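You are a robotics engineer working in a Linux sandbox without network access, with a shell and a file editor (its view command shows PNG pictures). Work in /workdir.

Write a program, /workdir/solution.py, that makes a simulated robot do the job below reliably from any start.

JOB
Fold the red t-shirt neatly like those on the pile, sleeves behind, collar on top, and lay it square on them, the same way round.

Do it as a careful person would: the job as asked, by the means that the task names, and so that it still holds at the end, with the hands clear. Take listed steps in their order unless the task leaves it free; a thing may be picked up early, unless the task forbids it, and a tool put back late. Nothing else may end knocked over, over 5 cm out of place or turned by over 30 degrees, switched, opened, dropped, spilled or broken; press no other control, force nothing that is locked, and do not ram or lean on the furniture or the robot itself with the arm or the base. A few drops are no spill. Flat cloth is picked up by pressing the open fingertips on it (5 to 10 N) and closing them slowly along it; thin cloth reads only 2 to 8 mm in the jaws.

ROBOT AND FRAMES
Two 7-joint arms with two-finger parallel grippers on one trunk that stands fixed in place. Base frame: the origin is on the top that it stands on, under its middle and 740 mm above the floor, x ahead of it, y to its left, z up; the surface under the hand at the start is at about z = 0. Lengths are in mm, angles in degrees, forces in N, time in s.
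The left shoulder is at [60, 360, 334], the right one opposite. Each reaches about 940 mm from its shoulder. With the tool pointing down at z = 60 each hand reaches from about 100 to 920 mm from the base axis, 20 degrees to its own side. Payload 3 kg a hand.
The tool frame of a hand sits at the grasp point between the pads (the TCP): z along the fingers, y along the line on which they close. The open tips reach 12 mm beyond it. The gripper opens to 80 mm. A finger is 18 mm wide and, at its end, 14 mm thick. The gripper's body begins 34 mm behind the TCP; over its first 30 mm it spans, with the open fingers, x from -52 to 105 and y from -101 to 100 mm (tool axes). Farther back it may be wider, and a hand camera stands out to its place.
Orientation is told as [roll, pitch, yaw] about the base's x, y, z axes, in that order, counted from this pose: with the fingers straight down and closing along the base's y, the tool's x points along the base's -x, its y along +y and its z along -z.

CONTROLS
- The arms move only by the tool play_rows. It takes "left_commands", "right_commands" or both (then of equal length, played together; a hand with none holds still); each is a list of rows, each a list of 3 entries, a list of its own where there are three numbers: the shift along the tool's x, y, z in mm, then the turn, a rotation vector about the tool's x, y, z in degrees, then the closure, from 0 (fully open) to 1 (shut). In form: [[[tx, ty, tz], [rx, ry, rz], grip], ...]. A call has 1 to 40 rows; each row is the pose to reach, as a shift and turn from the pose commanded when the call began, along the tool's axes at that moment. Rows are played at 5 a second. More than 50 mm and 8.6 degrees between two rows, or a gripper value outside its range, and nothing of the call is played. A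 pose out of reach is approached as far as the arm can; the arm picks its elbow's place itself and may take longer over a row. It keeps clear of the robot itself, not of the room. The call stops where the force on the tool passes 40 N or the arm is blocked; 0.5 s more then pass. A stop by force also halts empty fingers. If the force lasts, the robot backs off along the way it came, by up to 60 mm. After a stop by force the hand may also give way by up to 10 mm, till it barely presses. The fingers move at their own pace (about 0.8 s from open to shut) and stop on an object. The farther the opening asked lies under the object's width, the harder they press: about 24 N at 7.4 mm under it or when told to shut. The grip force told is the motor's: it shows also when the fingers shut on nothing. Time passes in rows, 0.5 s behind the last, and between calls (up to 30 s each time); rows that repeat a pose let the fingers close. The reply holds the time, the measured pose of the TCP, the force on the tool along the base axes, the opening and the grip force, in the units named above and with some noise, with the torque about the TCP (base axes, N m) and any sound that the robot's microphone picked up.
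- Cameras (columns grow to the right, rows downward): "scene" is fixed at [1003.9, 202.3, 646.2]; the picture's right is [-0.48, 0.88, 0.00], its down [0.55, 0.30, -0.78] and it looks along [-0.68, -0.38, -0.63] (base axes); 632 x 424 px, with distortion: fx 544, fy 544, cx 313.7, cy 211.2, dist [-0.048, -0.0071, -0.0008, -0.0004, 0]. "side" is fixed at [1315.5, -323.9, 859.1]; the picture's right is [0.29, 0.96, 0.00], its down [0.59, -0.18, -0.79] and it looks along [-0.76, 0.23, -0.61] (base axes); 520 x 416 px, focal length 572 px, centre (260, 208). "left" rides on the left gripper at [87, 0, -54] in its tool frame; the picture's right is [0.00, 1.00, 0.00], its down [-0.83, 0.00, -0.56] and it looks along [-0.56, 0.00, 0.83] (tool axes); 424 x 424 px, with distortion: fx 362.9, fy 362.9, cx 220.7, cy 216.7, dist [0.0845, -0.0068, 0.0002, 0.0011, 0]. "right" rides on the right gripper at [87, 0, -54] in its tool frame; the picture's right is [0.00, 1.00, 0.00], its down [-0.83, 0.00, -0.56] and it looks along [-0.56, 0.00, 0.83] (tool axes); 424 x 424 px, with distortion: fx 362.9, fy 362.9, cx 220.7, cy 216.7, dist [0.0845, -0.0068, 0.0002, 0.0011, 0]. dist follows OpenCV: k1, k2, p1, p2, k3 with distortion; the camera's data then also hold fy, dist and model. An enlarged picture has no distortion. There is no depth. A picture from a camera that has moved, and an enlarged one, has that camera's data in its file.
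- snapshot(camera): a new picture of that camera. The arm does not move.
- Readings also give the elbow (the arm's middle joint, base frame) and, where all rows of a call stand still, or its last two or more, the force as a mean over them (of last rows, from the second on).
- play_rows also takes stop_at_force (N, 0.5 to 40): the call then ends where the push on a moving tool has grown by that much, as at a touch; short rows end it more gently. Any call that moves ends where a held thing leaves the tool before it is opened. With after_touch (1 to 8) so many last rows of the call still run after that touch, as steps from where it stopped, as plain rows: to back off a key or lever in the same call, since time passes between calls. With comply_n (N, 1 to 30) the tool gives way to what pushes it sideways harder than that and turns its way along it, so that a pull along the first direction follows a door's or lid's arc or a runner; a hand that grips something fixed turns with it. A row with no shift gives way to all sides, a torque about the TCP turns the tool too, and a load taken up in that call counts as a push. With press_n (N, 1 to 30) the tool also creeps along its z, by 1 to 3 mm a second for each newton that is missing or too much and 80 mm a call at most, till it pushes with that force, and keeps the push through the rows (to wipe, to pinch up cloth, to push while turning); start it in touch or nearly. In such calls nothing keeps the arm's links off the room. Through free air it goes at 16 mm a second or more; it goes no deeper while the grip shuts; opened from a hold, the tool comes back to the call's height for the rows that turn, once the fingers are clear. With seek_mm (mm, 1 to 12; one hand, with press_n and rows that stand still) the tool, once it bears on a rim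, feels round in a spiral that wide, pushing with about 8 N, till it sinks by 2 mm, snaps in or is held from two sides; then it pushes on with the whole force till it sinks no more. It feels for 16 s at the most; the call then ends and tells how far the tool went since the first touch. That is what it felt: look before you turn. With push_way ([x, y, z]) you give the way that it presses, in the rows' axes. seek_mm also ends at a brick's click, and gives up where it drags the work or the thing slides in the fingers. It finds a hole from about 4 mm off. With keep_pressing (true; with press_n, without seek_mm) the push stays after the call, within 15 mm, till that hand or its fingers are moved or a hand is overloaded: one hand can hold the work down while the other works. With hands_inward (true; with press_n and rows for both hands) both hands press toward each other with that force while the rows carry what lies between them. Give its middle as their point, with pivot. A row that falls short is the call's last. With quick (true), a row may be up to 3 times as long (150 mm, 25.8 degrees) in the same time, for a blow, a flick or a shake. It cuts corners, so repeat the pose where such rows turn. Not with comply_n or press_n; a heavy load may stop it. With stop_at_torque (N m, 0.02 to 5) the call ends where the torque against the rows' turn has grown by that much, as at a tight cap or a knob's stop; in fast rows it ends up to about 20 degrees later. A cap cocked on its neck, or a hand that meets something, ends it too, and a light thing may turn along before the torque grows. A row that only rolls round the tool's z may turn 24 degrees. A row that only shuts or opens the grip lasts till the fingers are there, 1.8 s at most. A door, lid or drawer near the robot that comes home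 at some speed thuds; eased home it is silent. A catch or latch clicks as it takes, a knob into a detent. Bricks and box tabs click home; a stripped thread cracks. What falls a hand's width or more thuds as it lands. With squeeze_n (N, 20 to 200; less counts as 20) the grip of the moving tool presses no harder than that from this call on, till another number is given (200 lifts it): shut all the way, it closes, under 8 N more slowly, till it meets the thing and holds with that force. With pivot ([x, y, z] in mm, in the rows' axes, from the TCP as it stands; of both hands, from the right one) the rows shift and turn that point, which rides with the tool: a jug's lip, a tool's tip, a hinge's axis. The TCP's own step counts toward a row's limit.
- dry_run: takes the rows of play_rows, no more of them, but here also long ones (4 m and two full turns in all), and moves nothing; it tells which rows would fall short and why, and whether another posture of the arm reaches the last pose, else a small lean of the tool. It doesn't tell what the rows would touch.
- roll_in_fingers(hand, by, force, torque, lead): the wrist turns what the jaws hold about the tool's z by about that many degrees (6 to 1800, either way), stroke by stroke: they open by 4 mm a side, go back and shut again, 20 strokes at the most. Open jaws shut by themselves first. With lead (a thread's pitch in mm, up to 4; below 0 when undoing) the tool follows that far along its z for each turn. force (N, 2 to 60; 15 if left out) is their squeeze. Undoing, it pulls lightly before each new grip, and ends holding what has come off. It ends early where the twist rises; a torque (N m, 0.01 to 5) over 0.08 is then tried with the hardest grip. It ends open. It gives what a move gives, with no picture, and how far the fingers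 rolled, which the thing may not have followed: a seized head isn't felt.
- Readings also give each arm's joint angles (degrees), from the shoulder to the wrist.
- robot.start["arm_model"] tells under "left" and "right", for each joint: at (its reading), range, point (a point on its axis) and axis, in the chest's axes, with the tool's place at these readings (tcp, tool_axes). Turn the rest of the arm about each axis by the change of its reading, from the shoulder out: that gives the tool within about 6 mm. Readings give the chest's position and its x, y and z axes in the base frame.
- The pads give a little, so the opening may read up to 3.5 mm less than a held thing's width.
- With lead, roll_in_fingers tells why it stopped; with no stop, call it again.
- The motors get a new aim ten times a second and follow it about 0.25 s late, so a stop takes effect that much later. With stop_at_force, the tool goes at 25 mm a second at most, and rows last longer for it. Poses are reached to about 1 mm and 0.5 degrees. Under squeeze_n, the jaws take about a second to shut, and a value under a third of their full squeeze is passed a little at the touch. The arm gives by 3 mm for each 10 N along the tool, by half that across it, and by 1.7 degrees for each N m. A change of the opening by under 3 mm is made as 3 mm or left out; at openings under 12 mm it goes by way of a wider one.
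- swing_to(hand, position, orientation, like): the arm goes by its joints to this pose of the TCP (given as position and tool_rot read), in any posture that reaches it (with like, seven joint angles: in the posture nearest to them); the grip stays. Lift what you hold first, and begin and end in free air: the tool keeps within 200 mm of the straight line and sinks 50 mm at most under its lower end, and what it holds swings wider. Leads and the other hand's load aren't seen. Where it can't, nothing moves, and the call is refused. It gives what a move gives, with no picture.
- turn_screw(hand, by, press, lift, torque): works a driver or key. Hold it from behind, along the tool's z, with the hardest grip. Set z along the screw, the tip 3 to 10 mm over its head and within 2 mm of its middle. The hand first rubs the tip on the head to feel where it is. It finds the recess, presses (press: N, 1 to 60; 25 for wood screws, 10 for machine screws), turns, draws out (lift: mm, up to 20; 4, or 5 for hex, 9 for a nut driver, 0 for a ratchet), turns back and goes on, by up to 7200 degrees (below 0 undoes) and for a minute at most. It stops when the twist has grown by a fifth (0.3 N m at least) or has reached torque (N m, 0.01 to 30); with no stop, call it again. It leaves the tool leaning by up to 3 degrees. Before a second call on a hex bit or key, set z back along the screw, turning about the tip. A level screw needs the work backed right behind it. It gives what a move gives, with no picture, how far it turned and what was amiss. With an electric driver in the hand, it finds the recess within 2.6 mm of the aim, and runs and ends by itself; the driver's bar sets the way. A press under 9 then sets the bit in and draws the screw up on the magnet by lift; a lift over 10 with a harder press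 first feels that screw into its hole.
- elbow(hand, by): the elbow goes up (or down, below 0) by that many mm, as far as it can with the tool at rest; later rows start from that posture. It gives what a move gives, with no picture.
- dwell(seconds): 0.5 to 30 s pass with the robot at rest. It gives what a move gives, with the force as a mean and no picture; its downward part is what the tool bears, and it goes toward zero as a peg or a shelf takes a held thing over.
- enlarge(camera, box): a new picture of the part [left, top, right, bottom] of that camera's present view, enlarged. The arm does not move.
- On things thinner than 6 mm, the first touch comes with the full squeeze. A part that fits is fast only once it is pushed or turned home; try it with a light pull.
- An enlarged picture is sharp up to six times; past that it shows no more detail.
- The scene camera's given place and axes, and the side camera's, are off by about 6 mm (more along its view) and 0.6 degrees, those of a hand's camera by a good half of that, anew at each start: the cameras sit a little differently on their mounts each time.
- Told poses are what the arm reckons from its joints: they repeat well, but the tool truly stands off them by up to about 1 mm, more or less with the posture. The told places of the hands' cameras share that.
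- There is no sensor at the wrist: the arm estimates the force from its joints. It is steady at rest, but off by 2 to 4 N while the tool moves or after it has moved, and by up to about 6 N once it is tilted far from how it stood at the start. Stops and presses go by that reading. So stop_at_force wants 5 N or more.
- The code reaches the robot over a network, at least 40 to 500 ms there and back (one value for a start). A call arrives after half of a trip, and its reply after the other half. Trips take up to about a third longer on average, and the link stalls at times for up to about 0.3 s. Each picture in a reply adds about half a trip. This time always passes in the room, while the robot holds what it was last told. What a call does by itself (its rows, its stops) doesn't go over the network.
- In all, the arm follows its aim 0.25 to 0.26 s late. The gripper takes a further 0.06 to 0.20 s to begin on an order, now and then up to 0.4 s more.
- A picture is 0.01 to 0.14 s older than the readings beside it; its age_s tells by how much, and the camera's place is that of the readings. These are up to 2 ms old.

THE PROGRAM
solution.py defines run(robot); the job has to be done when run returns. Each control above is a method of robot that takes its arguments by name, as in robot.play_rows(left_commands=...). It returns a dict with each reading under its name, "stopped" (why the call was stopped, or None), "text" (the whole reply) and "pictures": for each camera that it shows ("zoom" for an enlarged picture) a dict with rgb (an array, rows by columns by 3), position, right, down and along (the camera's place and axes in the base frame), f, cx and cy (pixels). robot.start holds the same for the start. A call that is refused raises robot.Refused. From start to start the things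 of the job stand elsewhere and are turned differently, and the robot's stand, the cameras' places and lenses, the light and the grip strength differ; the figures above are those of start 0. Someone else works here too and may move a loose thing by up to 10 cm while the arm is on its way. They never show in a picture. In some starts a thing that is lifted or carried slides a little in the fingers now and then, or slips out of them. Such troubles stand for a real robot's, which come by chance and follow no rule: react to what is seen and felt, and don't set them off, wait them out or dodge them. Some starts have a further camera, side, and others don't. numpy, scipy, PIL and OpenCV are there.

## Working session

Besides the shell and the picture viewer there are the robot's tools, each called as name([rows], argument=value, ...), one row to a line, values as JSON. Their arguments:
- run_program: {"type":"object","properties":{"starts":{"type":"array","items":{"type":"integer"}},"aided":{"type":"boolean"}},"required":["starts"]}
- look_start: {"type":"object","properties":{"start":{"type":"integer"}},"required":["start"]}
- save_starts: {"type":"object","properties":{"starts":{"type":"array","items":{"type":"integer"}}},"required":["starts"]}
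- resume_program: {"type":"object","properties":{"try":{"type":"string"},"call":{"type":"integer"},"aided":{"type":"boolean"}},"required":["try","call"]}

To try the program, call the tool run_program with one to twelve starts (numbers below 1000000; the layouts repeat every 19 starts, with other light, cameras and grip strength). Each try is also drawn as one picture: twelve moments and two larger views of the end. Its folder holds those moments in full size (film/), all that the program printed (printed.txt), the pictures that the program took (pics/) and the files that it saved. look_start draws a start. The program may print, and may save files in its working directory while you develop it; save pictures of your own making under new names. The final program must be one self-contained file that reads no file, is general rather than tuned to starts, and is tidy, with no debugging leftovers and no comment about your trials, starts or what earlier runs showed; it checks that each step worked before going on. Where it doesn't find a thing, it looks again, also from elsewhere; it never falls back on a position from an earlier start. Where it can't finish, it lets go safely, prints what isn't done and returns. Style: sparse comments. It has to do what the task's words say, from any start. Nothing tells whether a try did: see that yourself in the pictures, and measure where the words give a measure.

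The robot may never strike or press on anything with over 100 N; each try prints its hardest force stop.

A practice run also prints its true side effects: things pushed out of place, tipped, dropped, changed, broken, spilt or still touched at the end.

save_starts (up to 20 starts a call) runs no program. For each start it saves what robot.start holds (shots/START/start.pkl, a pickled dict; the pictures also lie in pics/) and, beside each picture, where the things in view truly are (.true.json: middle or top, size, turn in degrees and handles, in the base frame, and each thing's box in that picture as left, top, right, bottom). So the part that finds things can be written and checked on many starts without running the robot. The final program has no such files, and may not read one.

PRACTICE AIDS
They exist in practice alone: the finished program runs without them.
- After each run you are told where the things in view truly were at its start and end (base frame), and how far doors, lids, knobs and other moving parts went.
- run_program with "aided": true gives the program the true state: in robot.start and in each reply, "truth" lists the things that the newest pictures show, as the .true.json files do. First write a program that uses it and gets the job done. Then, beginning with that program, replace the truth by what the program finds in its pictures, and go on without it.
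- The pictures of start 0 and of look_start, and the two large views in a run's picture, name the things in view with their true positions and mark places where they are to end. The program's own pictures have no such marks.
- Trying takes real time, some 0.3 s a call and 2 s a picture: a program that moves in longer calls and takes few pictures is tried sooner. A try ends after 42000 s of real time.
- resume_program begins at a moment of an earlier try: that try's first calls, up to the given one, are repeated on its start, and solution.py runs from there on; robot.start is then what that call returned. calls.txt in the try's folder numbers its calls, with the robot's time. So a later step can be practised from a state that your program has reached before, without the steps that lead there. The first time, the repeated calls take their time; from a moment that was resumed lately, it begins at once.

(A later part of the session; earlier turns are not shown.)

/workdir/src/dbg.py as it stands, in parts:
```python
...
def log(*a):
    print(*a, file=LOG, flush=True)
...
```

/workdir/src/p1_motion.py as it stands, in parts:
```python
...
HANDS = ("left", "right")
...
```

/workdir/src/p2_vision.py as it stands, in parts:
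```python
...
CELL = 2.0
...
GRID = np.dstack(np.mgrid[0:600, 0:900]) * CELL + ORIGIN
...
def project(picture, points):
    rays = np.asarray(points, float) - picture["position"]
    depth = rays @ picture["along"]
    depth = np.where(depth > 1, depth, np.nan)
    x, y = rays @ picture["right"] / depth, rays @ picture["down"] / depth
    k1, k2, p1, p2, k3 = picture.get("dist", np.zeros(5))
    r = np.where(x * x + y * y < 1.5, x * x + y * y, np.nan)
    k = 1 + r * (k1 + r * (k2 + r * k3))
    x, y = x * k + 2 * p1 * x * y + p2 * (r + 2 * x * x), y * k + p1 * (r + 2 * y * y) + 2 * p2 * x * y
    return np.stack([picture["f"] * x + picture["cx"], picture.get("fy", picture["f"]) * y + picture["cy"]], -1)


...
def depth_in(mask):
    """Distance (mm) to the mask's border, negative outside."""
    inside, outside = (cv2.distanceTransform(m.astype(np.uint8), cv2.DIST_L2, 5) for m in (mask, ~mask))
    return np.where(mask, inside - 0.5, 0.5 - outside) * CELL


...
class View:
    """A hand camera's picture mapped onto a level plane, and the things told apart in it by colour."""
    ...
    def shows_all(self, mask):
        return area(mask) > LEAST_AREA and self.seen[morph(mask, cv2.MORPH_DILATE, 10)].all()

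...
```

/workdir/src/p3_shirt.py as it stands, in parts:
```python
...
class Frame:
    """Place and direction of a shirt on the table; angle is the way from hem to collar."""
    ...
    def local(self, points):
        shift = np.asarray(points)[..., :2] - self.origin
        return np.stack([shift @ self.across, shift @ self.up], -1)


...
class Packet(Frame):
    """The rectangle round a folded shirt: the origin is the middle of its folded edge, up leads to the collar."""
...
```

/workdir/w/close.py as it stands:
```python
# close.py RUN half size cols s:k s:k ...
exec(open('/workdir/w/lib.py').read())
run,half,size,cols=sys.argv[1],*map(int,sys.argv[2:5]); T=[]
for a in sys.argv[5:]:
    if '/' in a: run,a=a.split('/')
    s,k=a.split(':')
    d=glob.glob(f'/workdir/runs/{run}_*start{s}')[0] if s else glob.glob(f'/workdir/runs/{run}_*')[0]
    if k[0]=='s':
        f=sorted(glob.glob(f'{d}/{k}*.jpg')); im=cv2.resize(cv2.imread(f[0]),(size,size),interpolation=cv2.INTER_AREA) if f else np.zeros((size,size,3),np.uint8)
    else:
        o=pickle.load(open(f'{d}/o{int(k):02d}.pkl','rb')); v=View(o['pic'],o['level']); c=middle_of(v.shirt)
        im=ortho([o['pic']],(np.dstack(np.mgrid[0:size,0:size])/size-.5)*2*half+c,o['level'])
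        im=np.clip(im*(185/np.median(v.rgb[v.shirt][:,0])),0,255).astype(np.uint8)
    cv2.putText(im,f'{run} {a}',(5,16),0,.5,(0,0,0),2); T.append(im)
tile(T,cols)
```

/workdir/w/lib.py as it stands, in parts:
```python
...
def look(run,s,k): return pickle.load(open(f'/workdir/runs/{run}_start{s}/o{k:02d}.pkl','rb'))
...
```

run_program(starts=[0,1,2,3,4,5,10,11,12,18,19,21], aided=true)

```text
start 0: the program ran to its end; ended at 99 s after 31 calls; force stops 0; side effects: none; picture: runs/007_start0/film.png
truly, at the start (base frame, mm): small red t-shirt middle [596.0, -58.0, 22.0], its own corners (two of the hem, then the upper outer ends) [[541.0, -66.0, 3.0], [601.0, -54.0, 2.0], [610.0, -127.0, 1.0], [586.0, 64.0, 2.0]], the middle of its top edge [650.0, -38.0, 2.0], 22% lying open; folded blue t-shirt middle [618.0, -447.0, 31.0], turned 1.0 degrees; folded green t-shirt middle [615.0, -449.0, 10.0], turned -1.0 degrees; green lead middle [395.0, 328.0, 11.0]; yellow lead middle [395.0, -388.0, 11.0]; red lead middle [395.0, -472.0, 11.0]; lead board middle [365.0, 370.0, 4.0], turned -90.0 degrees; cable board middle [365.0, -430.0, 4.0], turned -90.0 degrees; blue lead middle [395.0, 412.0, 11.0]; green plug middle [274.0, 307.0, 15.0], turned -90.0 degrees; green plug middle [274.0, 349.0, 15.0], turned -90.0 degrees; yellow plug middle [274.0, -367.0, 15.0], turned -90.0 degrees; blue plug middle [272.0, 391.0, 15.0], turned -90.0 degrees; yellow plug middle [274.0, -409.0, 15.0], turned -90.0 degrees
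truly, at the end (base frame, mm): small red t-shirt middle [596.0, -58.0, 22.0], its own corners (two of the hem, then the upper outer ends) [[541.0, -66.0, 3.0], [601.0, -54.0, 2.0], [610.0, -127.0, 1.0], [586.0, 64.0, 2.0]], the middle of its top edge [650.0, -38.0, 2.0], 22% lying open; folded blue t-shirt middle [618.0, -447.0, 31.0], turned 1.0 degrees; folded green t-shirt middle [615.0, -449.0, 10.0], turned -1.0 degrees; green lead middle [395.0, 328.0, 11.0]

start 1: the program ran to its end; ended at 44 s after 24 calls; force stops 0; side effects: none; picture: runs/007_start1/film.png
truly, at the start (base frame, mm): small red t-shirt middle [573.0, 31.0, 22.0], its own corners (two of the hem, then the upper outer ends) [[526.0, 1.0, 3.0], [576.0, 37.0, 2.0], [614.0, -26.0, 1.0], [514.0, 139.0, 2.0]], the middle of its top edge [614.0, 72.0, 2.0], 22% lying open; folded blue t-shirt middle [618.0, -347.0, 31.0], turned 1.0 degrees; folded green t-shirt middle [615.0, -349.0, 10.0], turned -1.0 degrees; yellow lead middle [395.0, -288.0, 11.0]; red lead middle [395.0, -372.0, 11.0]; green lead middle [395.0, 428.0, 11.0]; cable board middle [365.0, -330.0, 4.0], turned -90.0 degrees
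truly, at the end (base frame, mm): small red t-shirt middle [465.0, -38.0, 18.0], its own corners (two of the hem, then the upper outer ends) [[420.0, -2.0, 2.0], [471.0, -39.0, 2.0], [426.0, -98.0, 1.0], [545.0, 58.0, 1.0]], the middle of its top edge [519.0, -60.0, 2.0], 23% lying open; blue lead middle [395.0, 512.0, 11.0]; green lead middle [395.0, 428.0, 11.0]; lead board middle [365.0, 470.0, 4.0], turned -90.0 degrees; blue plug middle [272.0, 491.0, 15.0], turned -90.0 degrees; blue plug middle [272.0, 533.0, 15.0], turned -90.0 degrees; green plug middle [274.0, 449.0, 15.0], turned -90.0 degrees; green plug middle [274.0, 407.0, 15.0], turned -90.0 degrees

start 2: the program ran to its end; ended at 114 s after 33 calls; force stops 0; side effects: none; picture: runs/007_start2/film.png
truly, at the start (base frame, mm): small red t-shirt middle [326.0, 18.0, 22.0], its own corners (two of the hem, then the upper outer ends) [[320.0, -37.0, 3.0], [323.0, 25.0, 2.0], [396.0, 15.0, 1.0], [204.0, 39.0, 2.0]], the middle of its top edge [319.0, 76.0, 2.0], 22% lying open; folded blue t-shirt middle [647.0, -268.0, 31.0], turned 46.0 degrees; folded green t-shirt middle [646.0, -272.0, 10.0], turned 44.0 degrees; yellow lead middle [448.0, -384.0, 11.0]; red lead middle [507.0, -443.0, 11.0]; cable board middle [456.0, -435.0, 4.0], turned -45.0 degrees
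truly, at the end (base frame, mm): small red t-shirt middle [326.0, 18.0, 22.0], its own corners (two of the hem, then the upper outer ends) [[320.0, -37.0, 3.0], [323.0, 25.0, 2.0], [396.0, 15.0, 1.0], [204.0, 39.0, 2.0]], the middle of its top edge [319.0, 76.0, 2.0], 22% lying open; green lead middle [-58.0, 122.0, 11.0]; lead board middle [-110.0, 131.0, 4.0], turned -45.0 degrees; blue lead middle [-118.0, 182.0, 11.0]

start 3: the program ran to its end; ended at 44 s after 23 calls; force stops 0; side effects: none; picture: runs/007_start3/film.png
truly, at the start (base frame, mm): small red t-shirt middle [569.0, -19.0, 22.0], its own corners (two of the hem, then the upper outer ends) [[519.0, -44.0, 3.0], [573.0, -13.0, 2.0], [604.0, -80.0, 1.0], [521.0, 94.0, 2.0]], the middle of its top edge [614.0, 17.0, 2.0], 22% lying open; folded blue t-shirt middle [568.0, -447.0, 31.0], turned 1.0 degrees; yellow lead middle [345.0, -388.0, 11.0]; folded green t-shirt middle [565.0, -449.0, 10.0], turned -1.0 degrees; cable board middle [315.0, -430.0, 4.0], turned -90.0 degrees; red lead middle [345.0, -472.0, 11.0]; yellow plug middle [224.0, -367.0, 15.0], turned -90.0 degrees; green lead middle [345.0, 328.0, 11.0]; yellow plug middle [224.0, -409.0, 15.0], turned -90.0 degrees; blue lead middle [345.0, 412.0, 11.0]; red plug middle [224.0, -451.0, 15.0], turned -90.0 degrees; lead board middle [315.0, 370.0, 4.0], turned -90.0 degrees; red plug middle [224.0, -493.0, 15.0], turned -90.0 degrees
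truly, at the end (base frame, mm): small red t-shirt middle [454.0, -87.0, 19.0], its own corners (two of the hem, then the upper outer ends) [[409.0, -50.0, 2.0], [462.0, -90.0, 2.0], [420.0, -153.0, 1.0], [537.0, 6.0, 1.0]], the middle of its top edge [508.0, -109.0, 2.0], 22% lying open; blue lead middle [345.0, 412.0, 11.0]; lead board middle [315.0, 370.0, 4.0], turned -90.0 degrees; green lead middle [345.0, 328.0, 11.0]; blue plug middle [222.0, 433.0, 15.0], turned -90.0 degrees; blue plug middle [222.0, 391.0, 15.0], turned -90.0 degrees; green plug middle [224.0, 349.0, 15.0], turned -90.0 degrees; green plug middle [224.0, 307.0, 15.0], turned -90.0 degrees

start 4: the program ran to its end; ended at 44 s after 25 calls; force stops 0; side effects: none; picture: runs/007_start4/film.png
truly, at the start (base frame, mm): small red t-shirt middle [557.0, -6.0, 22.0], its own corners (two of the hem, then the upper outer ends) [[502.0, -11.0, 3.0], [563.0, -2.0, 2.0], [567.0, -76.0, 1.0], [555.0, 117.0, 2.0]], the middle of its top edge [612.0, 11.0, 2.0], 22% lying open; green lead middle [395.0, 378.0, 11.0]; yellow lead middle [395.0, -338.0, 11.0]; lead board middle [365.0, 420.0, 4.0], turned -90.0 degrees; blue lead middle [395.0, 462.0, 11.0]; folded blue t-shirt middle [618.0, -397.0, 31.0], turned 1.0 degrees; green plug middle [274.0, 357.0, 15.0], turned -90.0 degrees; cable board middle [365.0, -380.0, 4.0], turned -90.0 degrees; folded green t-shirt middle [615.0, -399.0, 10.0], turned -1.0 degrees; yellow plug middle [274.0, -317.0, 15.0], turned -90.0 degrees; red lead middle [395.0, -422.0, 11.0]; green plug middle [274.0, 399.0, 15.0], turned -90.0 degrees; yellow plug middle [274.0, -359.0, 15.0], turned -90.0 degrees; blue plug middle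 [272.0, 441.0, 15.0], turned -90.0 degrees
truly, at the end (base frame, mm): small red t-shirt middle [445.0, -64.0, 18.0], its own corners (two of the hem, then the upper outer ends) [[423.0, -16.0, 2.0], [450.0, -69.0, 2.0], [383.0, -104.0, 1.0], [561.0, -17.0, 1.0]], the middle of its top edge [484.0, -109.0, 2.0], 23% lying open; blue lead middle [395.0, 462.0, 11.0]; lead board middle [365.0, 420.0, 4.0], turned -90.0 degrees; green lead middle [395.0, 378.0, 11.0]; blue plug middle [272.0, 483.0, 15.0], turned -90.0 degrees; blue plug middle [272.0, 441.0, 15.0], turned -90.0 degrees; green plug middle [274.0, 399.0, 15.0], turned -90.0 degrees; green plug middle [274.0, 357.0, 15.0], turned -90.0 degrees

start 5: the program ran to its end; ended at 43 s after 25 calls; force stops 0; side effects: none; picture: runs/007_start5/film.png
truly, at the start (base frame, mm): small red t-shirt middle [584.0, 42.0, 22.0], its own corners (two of the hem, then the upper outer ends) [[534.0, 18.0, 3.0], [588.0, 48.0, 2.0], [617.0, -20.0, 1.0], [538.0, 156.0, 2.0]], the middle of its top edge [629.0, 78.0, 2.0], 22% lying open; folded blue t-shirt middle [568.0, -397.0, 31.0], turned 1.0 degrees; folded green t-shirt middle [565.0, -399.0, 10.0], turned -1.0 degrees; green lead middle [345.0, 378.0, 11.0]; lead board middle [315.0, 420.0, 4.0], turned -90.0 degrees; blue lead middle [345.0, 462.0, 11.0]; yellow lead middle [345.0, -338.0, 11.0]; green plug middle [224.0, 357.0, 15.0], turned -90.0 degrees; green plug middle [224.0, 399.0, 15.0], turned -90.0 degrees; red lead middle [345.0, -422.0, 11.0]; blue plug middle [222.0, 441.0, 15.0], turned -90.0 degrees; cable board middle [315.0, -380.0, 4.0], turned -90.0 degrees
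truly, at the end (base frame, mm): small red t-shirt middle [476.0, -25.0, 19.0], its own corners (two of the hem, then the upper outer ends) [[435.0, 14.0, 2.0], [482.0, -28.0, 2.0], [434.0, -85.0, 1.0], [564.0, 63.0, 1.0]], the middle of its top edge [528.0, -50.0, 2.0], 22% lying open; blue lead middle [345.0, 462.0, 11.0]; green lead middle [345.0, 378.0, 11.0]; lead board middle [315.0, 420.0, 4.0], turned -90.0 degrees; blue plug middle [222.0, 483.0, 15.0], turned -90.0 degrees; blue plug middle [222.0, 441.0, 15.0], turned -90.0 degrees; green plug middle [224.0, 399.0, 15.0], turned -90.0 degrees; green plug middle [224.0, 357.0, 15.0], turned -90.0 degrees

start 10: the program ran to its end; ended at 110 s after 36 calls; force stops 0; side effects: none; picture: runs/007_start10/film.png
truly, at the start (base frame, mm): small red t-shirt middle [337.0, 8.0, 22.0], its own corners (two of the hem, then the upper outer ends) [[335.0, -47.0, 3.0], [333.0, 15.0, 2.0], [407.0, 11.0, 1.0], [214.0, 20.0, 2.0]], the middle of its top edge [325.0, 65.0, 2.0], 22% lying open; folded blue t-shirt middle [659.0, -278.0, 31.0], turned 47.0 degrees; folded green t-shirt middle [658.0, -282.0, 10.0], turned 44.0 degrees; yellow lead middle [448.0, -384.0, 11.0]; red lead middle [507.0, -443.0, 11.0]; cable board middle [456.0, -435.0, 4.0], turned -45.0 degrees; yellow plug middle [348.0, -454.0, 15.0], turned -45.0 degrees; yellow plug middle [377.0, -484.0, 15.0], turned -45.0 degrees; red plug middle [407.0, -514.0, 15.0], turned -45.0 degrees; red plug middle [437.0, -543.0, 15.0], turned -45.0 degrees
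truly, at the end (base frame, mm): small red t-shirt middle [337.0, 8.0, 22.0], its own corners (two of the hem, then the upper outer ends) [[335.0, -47.0, 3.0], [333.0, 15.0, 2.0], [407.0, 11.0, 1.0], [214.0, 20.0, 2.0]], the middle of its top edge [325.0, 65.0, 2.0], 22% lying open; lead board middle [-110.0, 131.0, 4.0], turned -45.0 degrees; blue lead middle [-118.0, 182.0, 11.0]

start 11: the program ran to its end; ended at 45 s after 23 calls; force stops 0; side effects: none; picture: runs/007_start11/film.png
truly, at the start (base frame, mm): small red t-shirt middle [576.0, -29.0, 22.0], its own corners (two of the hem, then the upper outer ends) [[529.0, -58.0, 3.0], [579.0, -23.0, 2.0], [616.0, -86.0, 1.0], [518.0, 80.0, 2.0]], the middle of its top edge [617.0, 12.0, 2.0], 22% lying open; folded blue t-shirt middle [618.0, -397.0, 31.0], turned 1.0 degrees; green lead middle [395.0, 378.0, 11.0]; folded green t-shirt middle [615.0, -399.0, 10.0], turned -1.0 degrees; lead board middle [365.0, 420.0, 4.0], turned -90.0 degrees; blue lead middle [395.0, 462.0, 11.0]; yellow lead middle [395.0, -338.0, 11.0]
truly, at the end (base frame, mm): small red t-shirt middle [466.0, -97.0, 19.0], its own corners (two of the hem, then the upper outer ends) [[418.0, -63.0, 2.0], [475.0, -99.0, 2.0], [437.0, -168.0, 1.0], [543.0, 1.0, 1.0]], the middle of its top edge [522.0, -117.0, 2.0], 23% lying open; blue lead middle [395.0, 462.0, 11.0]; lead board middle [365.0, 420.0, 4.0], turned -90.0 degrees; green lead middle [395.0, 378.0, 11.0]; blue plug middle [272.0, 483.0, 15.0], turned -90.0 degrees; blue plug middle [272.0, 441.0, 15.0], turned -90.0 degrees; green plug middle [274.0, 399.0, 15.0], turned -90.0 degrees; green plug middle [274.0, 357.0, 15.0], turned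 -90.0 degrees

start 12: the program ran to its end; ended at 41 s after 24 calls; force stops 0; side effects: none; picture: runs/007_start12/film.png
truly, at the start (base frame, mm): small red t-shirt middle [567.0, -66.0, 22.0], its own corners (two of the hem, then the upper outer ends) [[514.0, -82.0, 3.0], [572.0, -61.0, 2.0], [591.0, -132.0, 1.0], [540.0, 54.0, 2.0]], the middle of its top edge [618.0, -38.0, 2.0], 22% lying open; folded blue t-shirt middle [572.0, -468.0, 31.0], turned 1.0 degrees; folded green t-shirt middle [569.0, -470.0, 10.0], turned -2.0 degrees; yellow lead middle [345.0, -388.0, 11.0]; red lead middle [345.0, -472.0, 11.0]; cable board middle [315.0, -430.0, 4.0], turned -90.0 degrees; green lead middle [345.0, 328.0, 11.0]; blue lead middle [345.0, 412.0, 11.0]; lead board middle [315.0, 370.0, 4.0], turned -90.0 degrees
truly, at the end (base frame, mm): small red t-shirt middle [457.0, -133.0, 18.0], its own corners (two of the hem, then the upper outer ends) [[422.0, -90.0, 2.0], [463.0, -136.0, 2.0], [408.0, -191.0, 5.0], [555.0, -56.0, 1.0]], the middle of its top edge [505.0, -165.0, 2.0], 23% lying open; blue lead middle [345.0, 412.0, 11.0]; lead board middle [315.0, 370.0, 4.0], turned -90.0 degrees; green lead middle [345.0, 328.0, 11.0]; blue plug middle [222.0, 433.0, 15.0], turned -90.0 degrees; blue plug middle [222.0, 391.0, 15.0], turned -90.0 degrees; green plug middle [224.0, 349.0, 15.0], turned -90.0 degrees; green plug middle [224.0, 307.0, 15.0], turned -90.0 degrees

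start 18: the program ran to its end; ended at 112 s after 38 calls; force stops 0; side effects: none; picture: runs/007_start18/film.png
truly, at the start (base frame, mm): small red t-shirt middle [356.0, -17.0, 22.0], its own corners (two of the hem, then the upper outer ends) [[357.0, -73.0, 3.0], [352.0, -11.0, 2.0], [426.0, -12.0, 1.0], [233.0, -11.0, 2.0]], the middle of its top edge [342.0, 39.0, 2.0], 22% lying open; folded blue t-shirt middle [647.0, -268.0, 31.0], turned 46.0 degrees; folded green t-shirt middle [646.0, -271.0, 10.0], turned 44.0 degrees; yellow lead middle [448.0, -384.0, 11.0]; red lead middle [507.0, -443.0, 11.0]; cable board middle [456.0, -435.0, 4.0], turned -45.0 degrees
truly, at the end (base frame, mm): small red t-shirt middle [356.0, -17.0, 22.0], its own corners (two of the hem, then the upper outer ends) [[357.0, -73.0, 3.0], [352.0, -11.0, 2.0], [426.0, -12.0, 1.0], [233.0, -11.0, 2.0]], the middle of its top edge [342.0, 39.0, 2.0], 22% lying open; cable board middle [456.0, -435.0, 4.0], turned -45.0 degrees; folded blue t-shirt middle [647.0, -268.0, 31.0], turned 46.0 degrees; green lead middle [-59.0, 122.0, 11.0]

start 19: the program ran to its end; ended at 104 s after 32 calls; force stops 0; side effects: none; picture: runs/007_start19/film.png
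truly, at the start (base frame, mm): small red t-shirt middle [596.0, -58.0, 22.0], its own corners (two of the hem, then the upper outer ends) [[541.0, -66.0, 3.0], [601.0, -54.0, 2.0], [610.0, -127.0, 1.0], [586.0, 64.0, 2.0]], the middle of its top edge [650.0, -38.0, 2.0], 22% lying open; folded blue t-shirt middle [618.0, -447.0, 31.0], turned 1.0 degrees; folded green t-shirt middle [615.0, -449.0, 10.0], turned -1.0 degrees; yellow lead middle [395.0, -388.0, 11.0]; red lead middle [395.0, -472.0, 11.0]; cable board middle [365.0, -430.0, 4.0], turned -90.0 degrees; green lead middle [395.0, 328.0, 11.0]; yellow plug middle [274.0, -367.0, 15.0], turned -90.0 degrees; yellow plug middle [274.0, -409.0, 15.0], turned -90.0 degrees; lead board middle [365.0, 370.0, 4.0], turned -90.0 degrees; blue lead middle [395.0, 412.0, 11.0]; red plug middle [274.0, -451.0, 15.0], turned -90.0 degrees
truly, at the end (base frame, mm): small red t-shirt middle [596.0, -58.0, 22.0], its own corners (two of the hem, then the upper outer ends) [[541.0, -66.0, 3.0], [601.0, -54.0, 2.0], [610.0, -127.0, 1.0], [586.0, 64.0, 2.0]], the middle of its top edge [650.0, -38.0, 2.0], 22% lying open; green plug middle [274.0, 307.0, 15.0], turned -90.0 degrees; green lead middle [395.0, 328.0, 11.0]; green plug middle [274.0, 349.0, 15.0], turned -90.0 degrees; lead board middle [365.0, 370.0, 4.0], turned -90.0 degrees; blue plug middle [272.0, 391.0, 15.0], turned -90.0 degrees; blue lead middle [395.0, 412.0, 11.0]; blue plug middle [272.0, 433.0, 15.0], turned -90.0 degrees

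start 21: the program ran to its end; ended at 133 s after 41 calls; force stops 0; side effects: none; picture: runs/007_start21/film.png
truly, at the start (base frame, mm): small red t-shirt middle [326.0, 18.0, 22.0], its own corners (two of the hem, then the upper outer ends) [[320.0, -37.0, 3.0], [323.0, 25.0, 2.0], [396.0, 15.0, 1.0], [204.0, 39.0, 2.0]], the middle of its top edge [319.0, 76.0, 2.0], 22% lying open; folded blue t-shirt middle [647.0, -268.0, 31.0], turned 46.0 degrees; folded green t-shirt middle [646.0, -272.0, 10.0], turned 44.0 degrees; red lead middle [507.0, -443.0, 11.0]; yellow lead middle [448.0, -384.0, 11.0]; cable board middle [456.0, -435.0, 4.0], turned -45.0 degrees; red plug middle [407.0, -514.0, 15.0], turned -45.0 degrees; yellow plug middle [377.0, -484.0, 15.0], turned -45.0 degrees; red plug middle [436.0, -544.0, 15.0], turned -45.0 degrees; yellow plug middle [347.0, -454.0, 15.0], turned -45.0 degrees
truly, at the end (base frame, mm): small red t-shirt middle [326.0, 18.0, 22.0], its own corners (two of the hem, then the upper outer ends) [[320.0, -37.0, 3.0], [323.0, 25.0, 2.0], [396.0, 15.0, 1.0], [204.0, 39.0, 2.0]], the middle of its top edge [319.0, 76.0, 2.0], 22% lying open; green lead middle [-58.0, 122.0, 11.0]; lead board middle [-110.0, 131.0, 4.0], turned -45.0 degrees; green plug middle [-159.0, 52.0, 15.0], turned -45.0 degrees; blue lead middle [-118.0, 182.0, 11.0]; blue plug middle [-190.0, 80.0, 15.0], turned -45.0 degrees; blue plug middle [-220.0, 110.0, 15.0], turned -45.0 degrees
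```

```bash
cd /workdir; for s in 0 19 2 10 18 21; do echo "--$s"; grep -E '>>|!!|False|elbow' runs/007_start$s/log.txt | sed 's/ hand out of reach, approached as far as the arm can//' | cut -c1-230; done; for s in 1 3 4 5 11 12; do grep ' go ' runs/007_start$s/log.txt | cut -c1-100 | tail -3; done
cat > w/t9.py <<'E'
exec(open('/workdir/w/lib.py').read())
for s in (1,3,4,5,11,12):
    F=sorted(glob.glob(f'/workdir/runs/007_start{s}/o*.pkl')); P=[]
    for f in (F[4],F[-1]):
        t=pickle.load(open(f,'rb'))['truth']; P.append(np.array(t['own_corners']+[t['neck']])[:,:2]@[1,1j]); z=t['top_z']
    a,b=P[0]-P[0].mean(),P[1]-P[1].mean(); r=(b*a.conj()).sum(); r/=abs(r)
    print(s,np.degrees(np.angle(r)).round(1),abs(b-a*r).round(),z)
E
python3 w/t9.py; python3 w/close.py 007 170 260 6 1:5 3:5 4:5 5:5 11:5 12:5 1:6 3:6 4:6 5:6 11:6 12:6
```

```text
--0
>> [282, -20] 180 lay 27 [38, 53, 152, 152, 86, 27, 152, 63, 31, 30] [0, 0, 14, 14, 9, 9, 14, 0, 0, 0]
>> [282, -20] 180 fold0 33 [48, 47, 47, 45, 44, 42, 40, 39, 39, 41] [14, 14, 14, 14, 14, 14, 14, 14, 14, 14]
>> [282, -20] 180 fold1 33 [54, 54, 53, 51, 49, 47, 45, 43, 43, 45] [14, 14, 14, 14, 14, 14, 14, 14, 14, 14]
>> [282, -20] 180 fold2 25 [34, 34, 34, 34, 34, 34, 34, 27, 17, 25] [14, 14, 14, 14, 14, 14, 14, 0, 0, 0]
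>> [694, -20] 0 lay 20 [152, 152, 152, 150, 62, 20, 122, 152, 114, 99] [14, 14, 14, 12, 12, 5, 7, 14, 2, 2]
>> [694, -20] 0 fold0 16 [32, 25, 26, 28, 30, 28, 19, 26, 12, 10] [2, 2, 2, 2, 2, 14, 14, 14, 14, 14]
>> [694, -20] 0 fold1 18 [13, 14, 21, 33, 28, 27, 30, 37, 40, 43] [14, 14, 14, 14, 14, 14, 14, 14, 14, 14]
 #27 rise elbow[330, -244, 477] R150 t80.2 r[699, -8] z92.2 w0.0 F-1 ['right: row 1']
>> [694, -20] 0 fold2 34 [34, 34, 34, 34, 34, 34, 34, 34, 34, 34] [14, 14, 14, 14, 14, 14, 14, 14, 14, 14]
--19
>> [454, -205] -67.5 lay 16 [32, 53, 56, 77, 34, 16, 75, 32, 31, 31] [7, 14, 12, 11, 11, 13, 11, 7, 7, 7]
>> [454, -205] -67.5 fold0 37 [183, 182, 171, 152, 131, 112, 98, 89, 86, 79] [14, 14, 7, 7, 7, 7, 7, 7, 7, 7]
>> [454, -205] -67.5 fold1 17 [0, 7, 11, 15, 28, 49, 66, 75, 75, 74] [0, 0, 0, 0, 0, 0, 0, 3, 3, 3]
>> [454, -205] -67.5 fold2 2 [-13, 3, 9, 21, 21, 17, 21, 19, 20, 22] [14, 14, 14, 14, 14, 14, 14, 7, 7, 7]
>> [387, 136] 97.5 lay 19 [51, 34, 50, 40, 25, 19, 45, 55, 42, 39] [14, 14, 14, 5, 5, 9, 14, 14, 14, 14]
 #23 rise elbow[286, 162, 461] R128 t66.5 l[528, -206] z92.6 w0.0 F-0 ['left: row 1']
>> [387, 136] 97.5 fold0 9 [5, 10, 15, 27, 31, 38, 50, 58, 61, 75] [7, 7, 7, 7, 7, 0, 0, 0, 0, 0]
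 #26 rise elbow[172, -202, 597] R162 t82.1 r[246, 133] z92.2 w0.0 F-1 ['right: row 1']
>> [387, 136] 97.5 fold1 38 [180, 181, 183, 172, 155, 137, 123, 113, 106, 87] [14, 14, 14, 0, 0, 0, 0, 7, 7, 7]
>> [387, 136] 97.5 fold2 -4 [-11, -4, -1, 9, 13, 9, -1, -1, -1, -1] [0, 14, 14, 14, 14, 14, 14, 14, 14, 14]
--2
>> [467, -223] -45 lay 9 [31, 53, 24, 26, 20, 9, 55, 30, 32, 33] [7, 7, 12, 12, 11, 11, 7, 7, 7, 7]
>> [467, -223] -45 fold0 34 [90, 89, 87, 85, 86, 91, 97, 102, 96, 83] [7, 7, 7, 7, 7, 7, 7, 11, 11, 11]
>> [467, -223] -45 fold1 17 [18, 22, 18, 22, 34, 57, 62, 63, 64, 64] [13, 11, 11, 11, 11, 11, 14, 14, 14, 14]
 #19 rise elbow[208, -359, 625] R79 t44.3 r[480, -218] z92.2 w0.0 F1 ['right: row 1']
>> [467, -223] -45 fold2 17 [16, 30, 24, 20, 22, 21, 24, 34, 34, 34] [0, 0, 7, 7, 14, 7, 7, 14, 14, 14]
>> [189, 55] 135 lay -5 [23, 15, 26, 24, 21, 28, 49, 31, 0, -5] [4, 4, 5, 5, 5, 9, 14, 0, 4, 4]
>> [189, 55] 135 fold0 8 [-2, -3, 7, 6, 12, 10, 7, 11, 12, 9] [0, 0, 0, 14, 14, 14, 14, 14, 14, 14]
>> [189, 55] 135 fold1 33 [33, 33, 33, 33, 33, 33, 33, 34, 34, 34] [0, 0, 0, 0, 0, 0, 0, 0, 0, 0]
 #29 rise elbow[241, 197, 551] R188 t92.4 l[420, -148] z92.4 w0.0 F0 ['left: row 1']
>> [189, 55] 135 fold2 0 [32, 25, 23, 19, 15, 22, 20, 16, 5, -6] [0, 0, 0, 0, 0, 0, 0, 7, 7, 7]
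--10
 #4 rise elbow[-72, -397, 631] R11 t6.5 r[403, -228] z526.4 w80.0 F1 ['right: row 1']
>> [438, -247] -52.5 lay 5 [15, 51, 23, 24, 18, 5, 46, 12, 30, 31] [7, 7, 12, 12, 11, 11, 14, 7, 7, 7]
>> [438, -247] -52.5 fold0 35 [114, 112, 107, 101, 97, 97, 99, 101, 98, 83] [7, 7, 7, 7, 7, 7, 7, 7, 11, 11]
>> [438, -247] -52.5 fold1 15 [17, 18, 22, 20, 29, 33, 43, 54, 58, 76] [0, 11, 11, 11, 0, 0, 0, 0, 0, 0]
 #20 rise elbow[191, -380, 633] R77 t40.6 r[452, -244] z91.9 w0.0 F-1 ['right: row 1']
>> [438, -247] -52.5 fold2 11 [18, 32, 21, 17, 14, 11, 16, 18, 0, 15] [11, 11, 7, 7, 7, 7, 7, 7, 7, 7]
 #24 go n15 R120 t61.0 l[432, -123] z150.3 w0.0 F1 r[327, -213] z147.4 w0.0 F0 !!['left: row 9 (row 9: joint 1 at its end (1 is at the shoulder); short by 9.0 mm and 0.0 degrees)']
   follow False
>> [218, 63] 127.5 lay 0 [20, 20, 21, 19, 21, 23, 20, 15, 14, 3] [14, 14, 5, 14, 14, 3, 14, 0, 4, 4]
 #25 rise elbow[385, 369, 369] R123 t62.0 l[432, -122] z150.5 w0.0 F1 ['left: row 1']
 #28 go n29 R161 t77.2 l[482, -45] z230.5 w0.0 F-1 r[257, -219] z234.2 w0.0 F0 !!['right: row 20 (row 20: the arm would meet the other arm; short by 4.0 mm and 0.0 degrees)']
   follow False
>> [218, 63] 127.5 fold0 -5 [-9, -8, -6, -1, 1, 9, 9, 8, 9, 2] [14, 14, 14, 14, 14, 14, 14, 14, 14, 14]
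 #29 rise elbow[129, 215, 618] R164 t78.5 l[481, -45] z231.2 w0.0 F-1 ['left: row 1']
>> [218, 63] 127.5 fold1 35 [36, 36, 36, 35, 35, 35, 35, 35, 35, 35] [0, 0, 0, 0, 0, 0, 0, 0, 0, 0]
>> [218, 63] 127.5 fold2 13 [13, 20, 17, 21, 18, 20, 34, 29, 16, 6] [0, 0, 0, 14, 0, 0, 14, 4, 4, 7]
--18
>> [475, -178] -37.5 lay 5 [32, 53, 19, 23, 18, 5, 55, 32, 36, 40] [7, 7, 12, 12, 11, 11, 7, 7, 7, 7]
>> [475, -178] -37.5 fold0 34 [42, 42, 42, 44, 51, 60, 71, 80, 83, 73] [7, 7, 7, 7, 7, 7, 7, 7, 7, 11]
>> [475, -178] -37.5 fold1 17 [17, 19, 21, 21, 27, 48, 68, 82, 83, 74] [13, 11, 11, 11, 11, 11, 11, 11, 7, 7]
>> [475, -178] -37.5 fold2 9 [9, 14, 27, 19, 24, 19, 34, 34, 34, 34] [0, 14, 7, 7, 7, 7, 14, 14, 14, 14]
>> [435, 55] 45 lay -7 [-10, 15, 17, 18, 18, 6, 21, 0, -14, -15] [14, 14, 14, 14, 14, 4, 14, 14, 14, 14]
 #23 rise elbow[193, -398, 630] R127 t59.9 r[458, -250] z92.5 w0.0 F0 ['right: row 1']
>> [435, 55] 45 fold0 -4 [-1, 3, 12, 18, 31, 30, 30, 29, 29, 28] [11, 11, 11, 11, 7, 7, 7, 7, 7, 7]
 #27 rise elbow[219, -186, 560] R170 t79.0 r[348, 165] z91.5 w0.0 F-0 ['right: row 1']
>> [435, 55] 45 fold1 28 [32, 32, 31, 31, 30, 29, 28, 28, 29, 30] [7, 7, 7, 7, 7, 7, 7, 7, 7, 7]
>> [435, 55] 45 fold2 -58 [-100, -61, -25, 10, 13, 9, -1, -1, -1, -1] [7, 7, 7, 14, 14, 14, 14, 14, 14, 14]
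 #32 rise elbow[154, 206, 606] R203 t96.3 l[448, 50] z91.7 w0.0 F0 ['left: row 1']
 #33 travel n15 R208 t99.4 l[320, -80] z91.4 w0.0 F0 r[217, -206] z92.2 w0.0 F0 !!['left: row 7 (row 7: the arm would meet the other arm; short by 10.0 mm and 2.0 degrees)']
 #34 rise elbow[10, -280, 647] R210 t100.4 r[217, -206] z92.1 w0.0 F0 ['right: row 1']
 #37 travel n21 R231 t110.9 l[273, -96] z122.4 w0.0 F1 r[270, -276] z125.3 w0.0 F2 !!['right: row 16 (row 16: joint 4 at its end (1 is at the shoulder); short by 7.0 mm and 2.0 degrees)']
 #38 go n20 R232 t111.7 l[274, -96] z122.4 w0.0 F2 r[270, -276] z125.5 w0.0 F1 !!['stopped in row 1 (left hand): the arm was blocked (arm near the other arm); the commanded pose is now the measured one']
   follow False
--21
>> [407, -252] -60 lay 5 [-1, 17, 19, 10, 13, 5, 20, 12, 0, 4] [14, 14, 14, 11, 14, 11, 11, 14, 14, 14]
>> [407, -252] -60 fold0 35 [129, 126, 118, 108, 98, 92, 89, 89, 89, 69] [7, 7, 7, 7, 7, 7, 7, 7, 7, 0]
>> [407, -252] -60 fold1 -13 [-22, -18, -9, 7, 13, 17, 22, 27, 29, 44] [0, 0, 0, 0, 0, 0, 0, 0, 0, 0]
>> [407, -252] -60 fold2 0 [17, 19, 26, 18, 13, 11, 0, 3, 5, -30] [11, 11, 14, 14, 7, 14, 14, 14, 14, 7]
 #24 go n18 R163 t78.8 l[421, -141] z144.9 w0.0 F-2 r[305, -212] z142.7 w0.0 F-0 !!['left: row 10 (row 10: joint 1 at its end (1 is at the shoulder); short by 5.0 mm and 1.0 degrees)']
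   follow False
>> [165, 10] 142.5 lay -27 [7, 32, 22, 20, 22, 28, 46, 2, -14, -27] [0, 4, 5, 5, 5, 9, 10, 0, 4, 4]
 #25 rise elbow[386, 369, 346] R166 t80.0 l[420, -140] z145.2 w0.0 F-0 ['left: row 1']
 #27 go n31 R186 t88.9 l[297, 85] z135.0 w0.0 F0 r[128, -139] z162.0 w0.0 F-1 !!['left: row 2 (row 2: the arm would meet the other arm; short by 26.0 mm and 0.0 degrees)']
   follow False
>> [165, 10] 142.5 fold0 -17 [-21, -18, -17, -5, 8, 19, 32, 32, 31, 30] [0, 0, 0, 4, 0, 4, 4, 4, 4, 4]
 #28 rise elbow[1, 259, 639] R189 t90.0 l[298, 84] z134.7 w0.0 F1 ['left: row 1']
 #29 rise elbow[-24, -381, 649] R191 t91.3 r[128, -138] z161.5 w0.0 F-1 ['right: row 1']
 #30 travel n14 R193 t92.3 l[300, 76] z134.3 w0.0 F0 r[126, -136] z158.3 w0.0 F-1 !!['left: row 1 (row 1: the arm would meet the other arm; short by 7.0 mm and 1.0 degrees)']
 #31 rise elbow[10, 258, 640] R195 t93.4 l[300, 76] z134.4 w0.0 F0 ['left: row 1']
 #32 rise elbow[-24, -381, 649] R198 t94.5 r[126, -136] z158.4 w0.0 F-1 ['right: row 1']
>> [165, 10] 142.5 fold1 33 [32, 32, 33, 33, 34, 34, 35, 36, 37, 46] [0, 0, 0, 0, 0, 0, 0, 0, 0, 0]
>> [165, 10] 142.5 fold2 -18 [-1, -1, -1, -5, -7, -13, -15, -12, -15, -18] [14, 14, 14, 14, 14, 14, 14, 14, 4, 4]
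 #39 rise elbow[129, -272, 641] R245 t121.3 r[396, -192] z91.2 w0.0 F-0 ['right: row 1']
 #19 go n4 R111 t34.2 r[566, 28] z29.2 w79.9 F4 
 #20 go n4 R148 t35.7 r[566, 28] z26.8 w79.9 F8 
 #21 go n10 R217 t38.4 r[458, -30] z26.5 w79.9 F11 
 #18 go n6 R79 t34.7 r[561, -11] z41.9 w80.0 F3 
 #19 go n4 R114 t36.3 r[561, -11] z42.1 w80.0 F2 
 #20 go n12 R181 t39.5 r[452, -72] z36.4 w80.0 F2 
 #20 go n4 R120 t34.9 r[556, -1] z30.1 w79.9 F2 
 #21 go n4 R158 t36.4 r[557, -2] z27.4 w79.9 F3 
 #22 go n12 R236 t39.5 r[448, -61] z25.1 w79.9 F6 
 #20 go n4 R122 t34.0 r[580, 40] z34.2 w80.0 F4 
 #21 go n4 R155 t35.4 r[579, 40] z31.7 w80.0 F5 
 #22 go n12 R234 t38.5 r[470, -19] z29.0 w80.0 F6 
 #18 go n6 R84 t35.8 r[568, -24] z42.6 w80.0 F6 
 #19 go n4 R116 t37.4 r[568, -25] z42.6 w80.0 F5 
 #20 go n9 R172 t40.1 r[458, -84] z38.6 w80.0 F3 
 #19 go n4 R102 t31.0 r[564, -66] z39.0 w79.9 F2 
 #20 go n4 R135 t32.5 r[564, -66] z37.0 w79.9 F2 
 #21 go n21 R238 t37.3 r[454, -126] z29.9 w79.9 F3 
1 -68.8 [2. 2. 2. 1. 1.] 54.0
3 -62.7 [5. 2. 6. 2. 3.] 58.0
4 -67.8 [2. 2. 4. 2. 2.] 59.0
5 -66.0 [4. 2. 4. 2. 2.] 56.0
11 -63.9 [8. 0. 8. 2. 1.] 58.0
12 -63.6 [4. 2. 6. 2. 2.] 56.0
```

View /workdir/w/a.jpg

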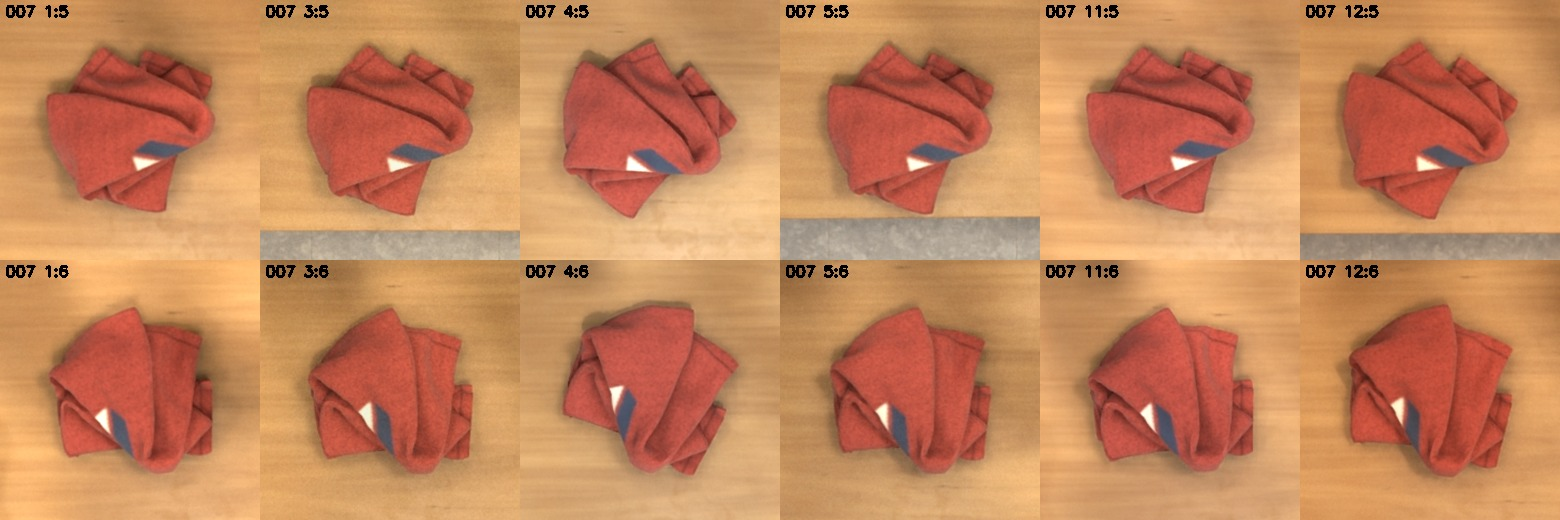

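```bash
cd /workdir
cat >> src/p2_vision.py <<'E'


def aiming_error(first, second):
    """Shift (px) of a camera's true centre, from two views straight down that differ by a turn about the vertical."""
    window = np.clip(depth_in(first.seen & second.seen) / 60 - 0.5, 0, 1)
    colours = [np.log(view.rgb.astype(np.float32) + 6) for view in (first, second)]
    details = [(cv2.GaussianBlur(c, (0, 0), 1) - cv2.GaussianBlur(c, (0, 0), 4)) * window[..., None] for c in colours]
    a, b = ((d - 0.8 * d.mean(-1, keepdims=True)).astype(np.float32) for d in details)
    match = cv2.resize(cv2.matchTemplate(b, a[20:-20, 20:-20], cv2.TM_CCORR_NORMED), None, fx=9, fy=9, interpolation=cv2.INTER_CUBIC)
    if match.max() < 0.4:
        return np.zeros(2)
    shift = (np.array(np.unravel_index(match.argmax(), match.shape)) - len(match) // 2) * CELL / 9
    turn = np.transpose([np.subtract(second.picture[axis], first.picture[axis])[:2] for axis in ("right", "down")])
    return np.linalg.solve(turn, shift) * first.picture["f"] / first.picture["position"][Z]
E
cat > w/t10.py <<'E'
exec(open('/workdir/w/lib.py').read())
for s in (0,1,2,3,4,5,10,11,12,18,19,21):
    P=pickle.load(open(f'/workdir/runs/007_start{s}/calib.pkl','rb')); E={}
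    for h in HANDS: E[h]=aiming_error(View(P[0][h]),View(P[1][h]))
    o=[o for o in (look('007',s,k) for k in (4,)) ][0]; p=dict(o['pic']); t=[t for t in o['all'] if 'blue t' in t['name']][0]; T=Frame(t['centre'][:2],t['yaw']+90)
    a=Packet(View(p,34).pile); p['cx']+=E['right'][0]; p['cy']+=E['right'][1]; b=Packet(View(p,34).pile)
    C=[]
    for cal in (0,1):
        c=[]
        for h in HANDS:
            for q in P:
                p=dict(q[h]); p['cx']+=cal*E[h][0]; p['cy']+=cal*E[h][1]; v=View(p,16)
                if v.shows_all(v.shirt): c.append(GRID[v.shirt].mean(0)-o['truth']['centre'][:2] if o['truth'] else GRID[v.shirt].mean(0))
        C.append(np.round(c).tolist())
    print(s,{h:e.round(1).tolist() for h,e in E.items()},'pile',T.local(a.middle).round(1),T.local(b.middle).round(1),b.size.round(),round(b.angle-T.angle,1))
E
python3 w/t10.py
```

```text
0 {'left': [-4.3, -1.9], 'right': [-5.8, -2.3]} pile [ 5.1 -9.7] [ 0.4 -3.4] [176. 212.] 1.0
1 {'left': [1.9, 0.2], 'right': [2.8, -0.7]} pile [-5.2 -3.3] [-1.5 -4.2] [181. 217.] 1.4
2 {'left': [-1.7, 2.2], 'right': [-0.2, 1.6]} pile [ 0.1 -2.4] [-1.4 -3.7] [181. 218.] 0.7
3 {'left': [-1.5, -2.5], 'right': [-0.5, 3.2]} pile [3.3 0. ] [ 0.1 -2. ] [181. 217.] 1.4
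4 {'left': [2.1, 1.5], 'right': [-2.7, -0.3]} pile [ 1.3 -5.9] [-2.  -4.4] [184. 219.] 0.2
5 {'left': [-2.4, -0.3], 'right': [1.7, -2.8]} pile [-4.8 -3.4] [-0.8 -3. ] [180. 215.] 1.4
10 {'left': [-1.7, 0.1], 'right': [2.1, 2.1]} pile [-0.4 -0.1] [-1.4 -3.4] [185. 221.] 0.6
11 {'left': [-2.2, -0.9], 'right': [0.4, 2.1]} pile [-0.7  1.2] [-1.  -0.9] [181. 216.] 0.2
12 {'left': [-1.3, -1.3], 'right': [-1.7, -0.8]} pile [-4.1 -6.9] [-2.8 -5. ] [183. 221.] 1.3
18 {'left': [-1.0, -0.4], 'right': [1.7, 0.9]} pile [-2.5 -0.2] [-1.2 -2.5] [180. 217.] 1.5
19 {'left': [0.1, 0.7], 'right': [0.7, 2.2]} pile [1.2 0.1] [-0.1 -2.6] [180. 216.] 0.2
21 {'left': [1.0, 1.4], 'right': [-3.6, 1.0]} pile [ 3.5 -6.9] [-0.6 -4.2] [180. 216.] 0.7
```

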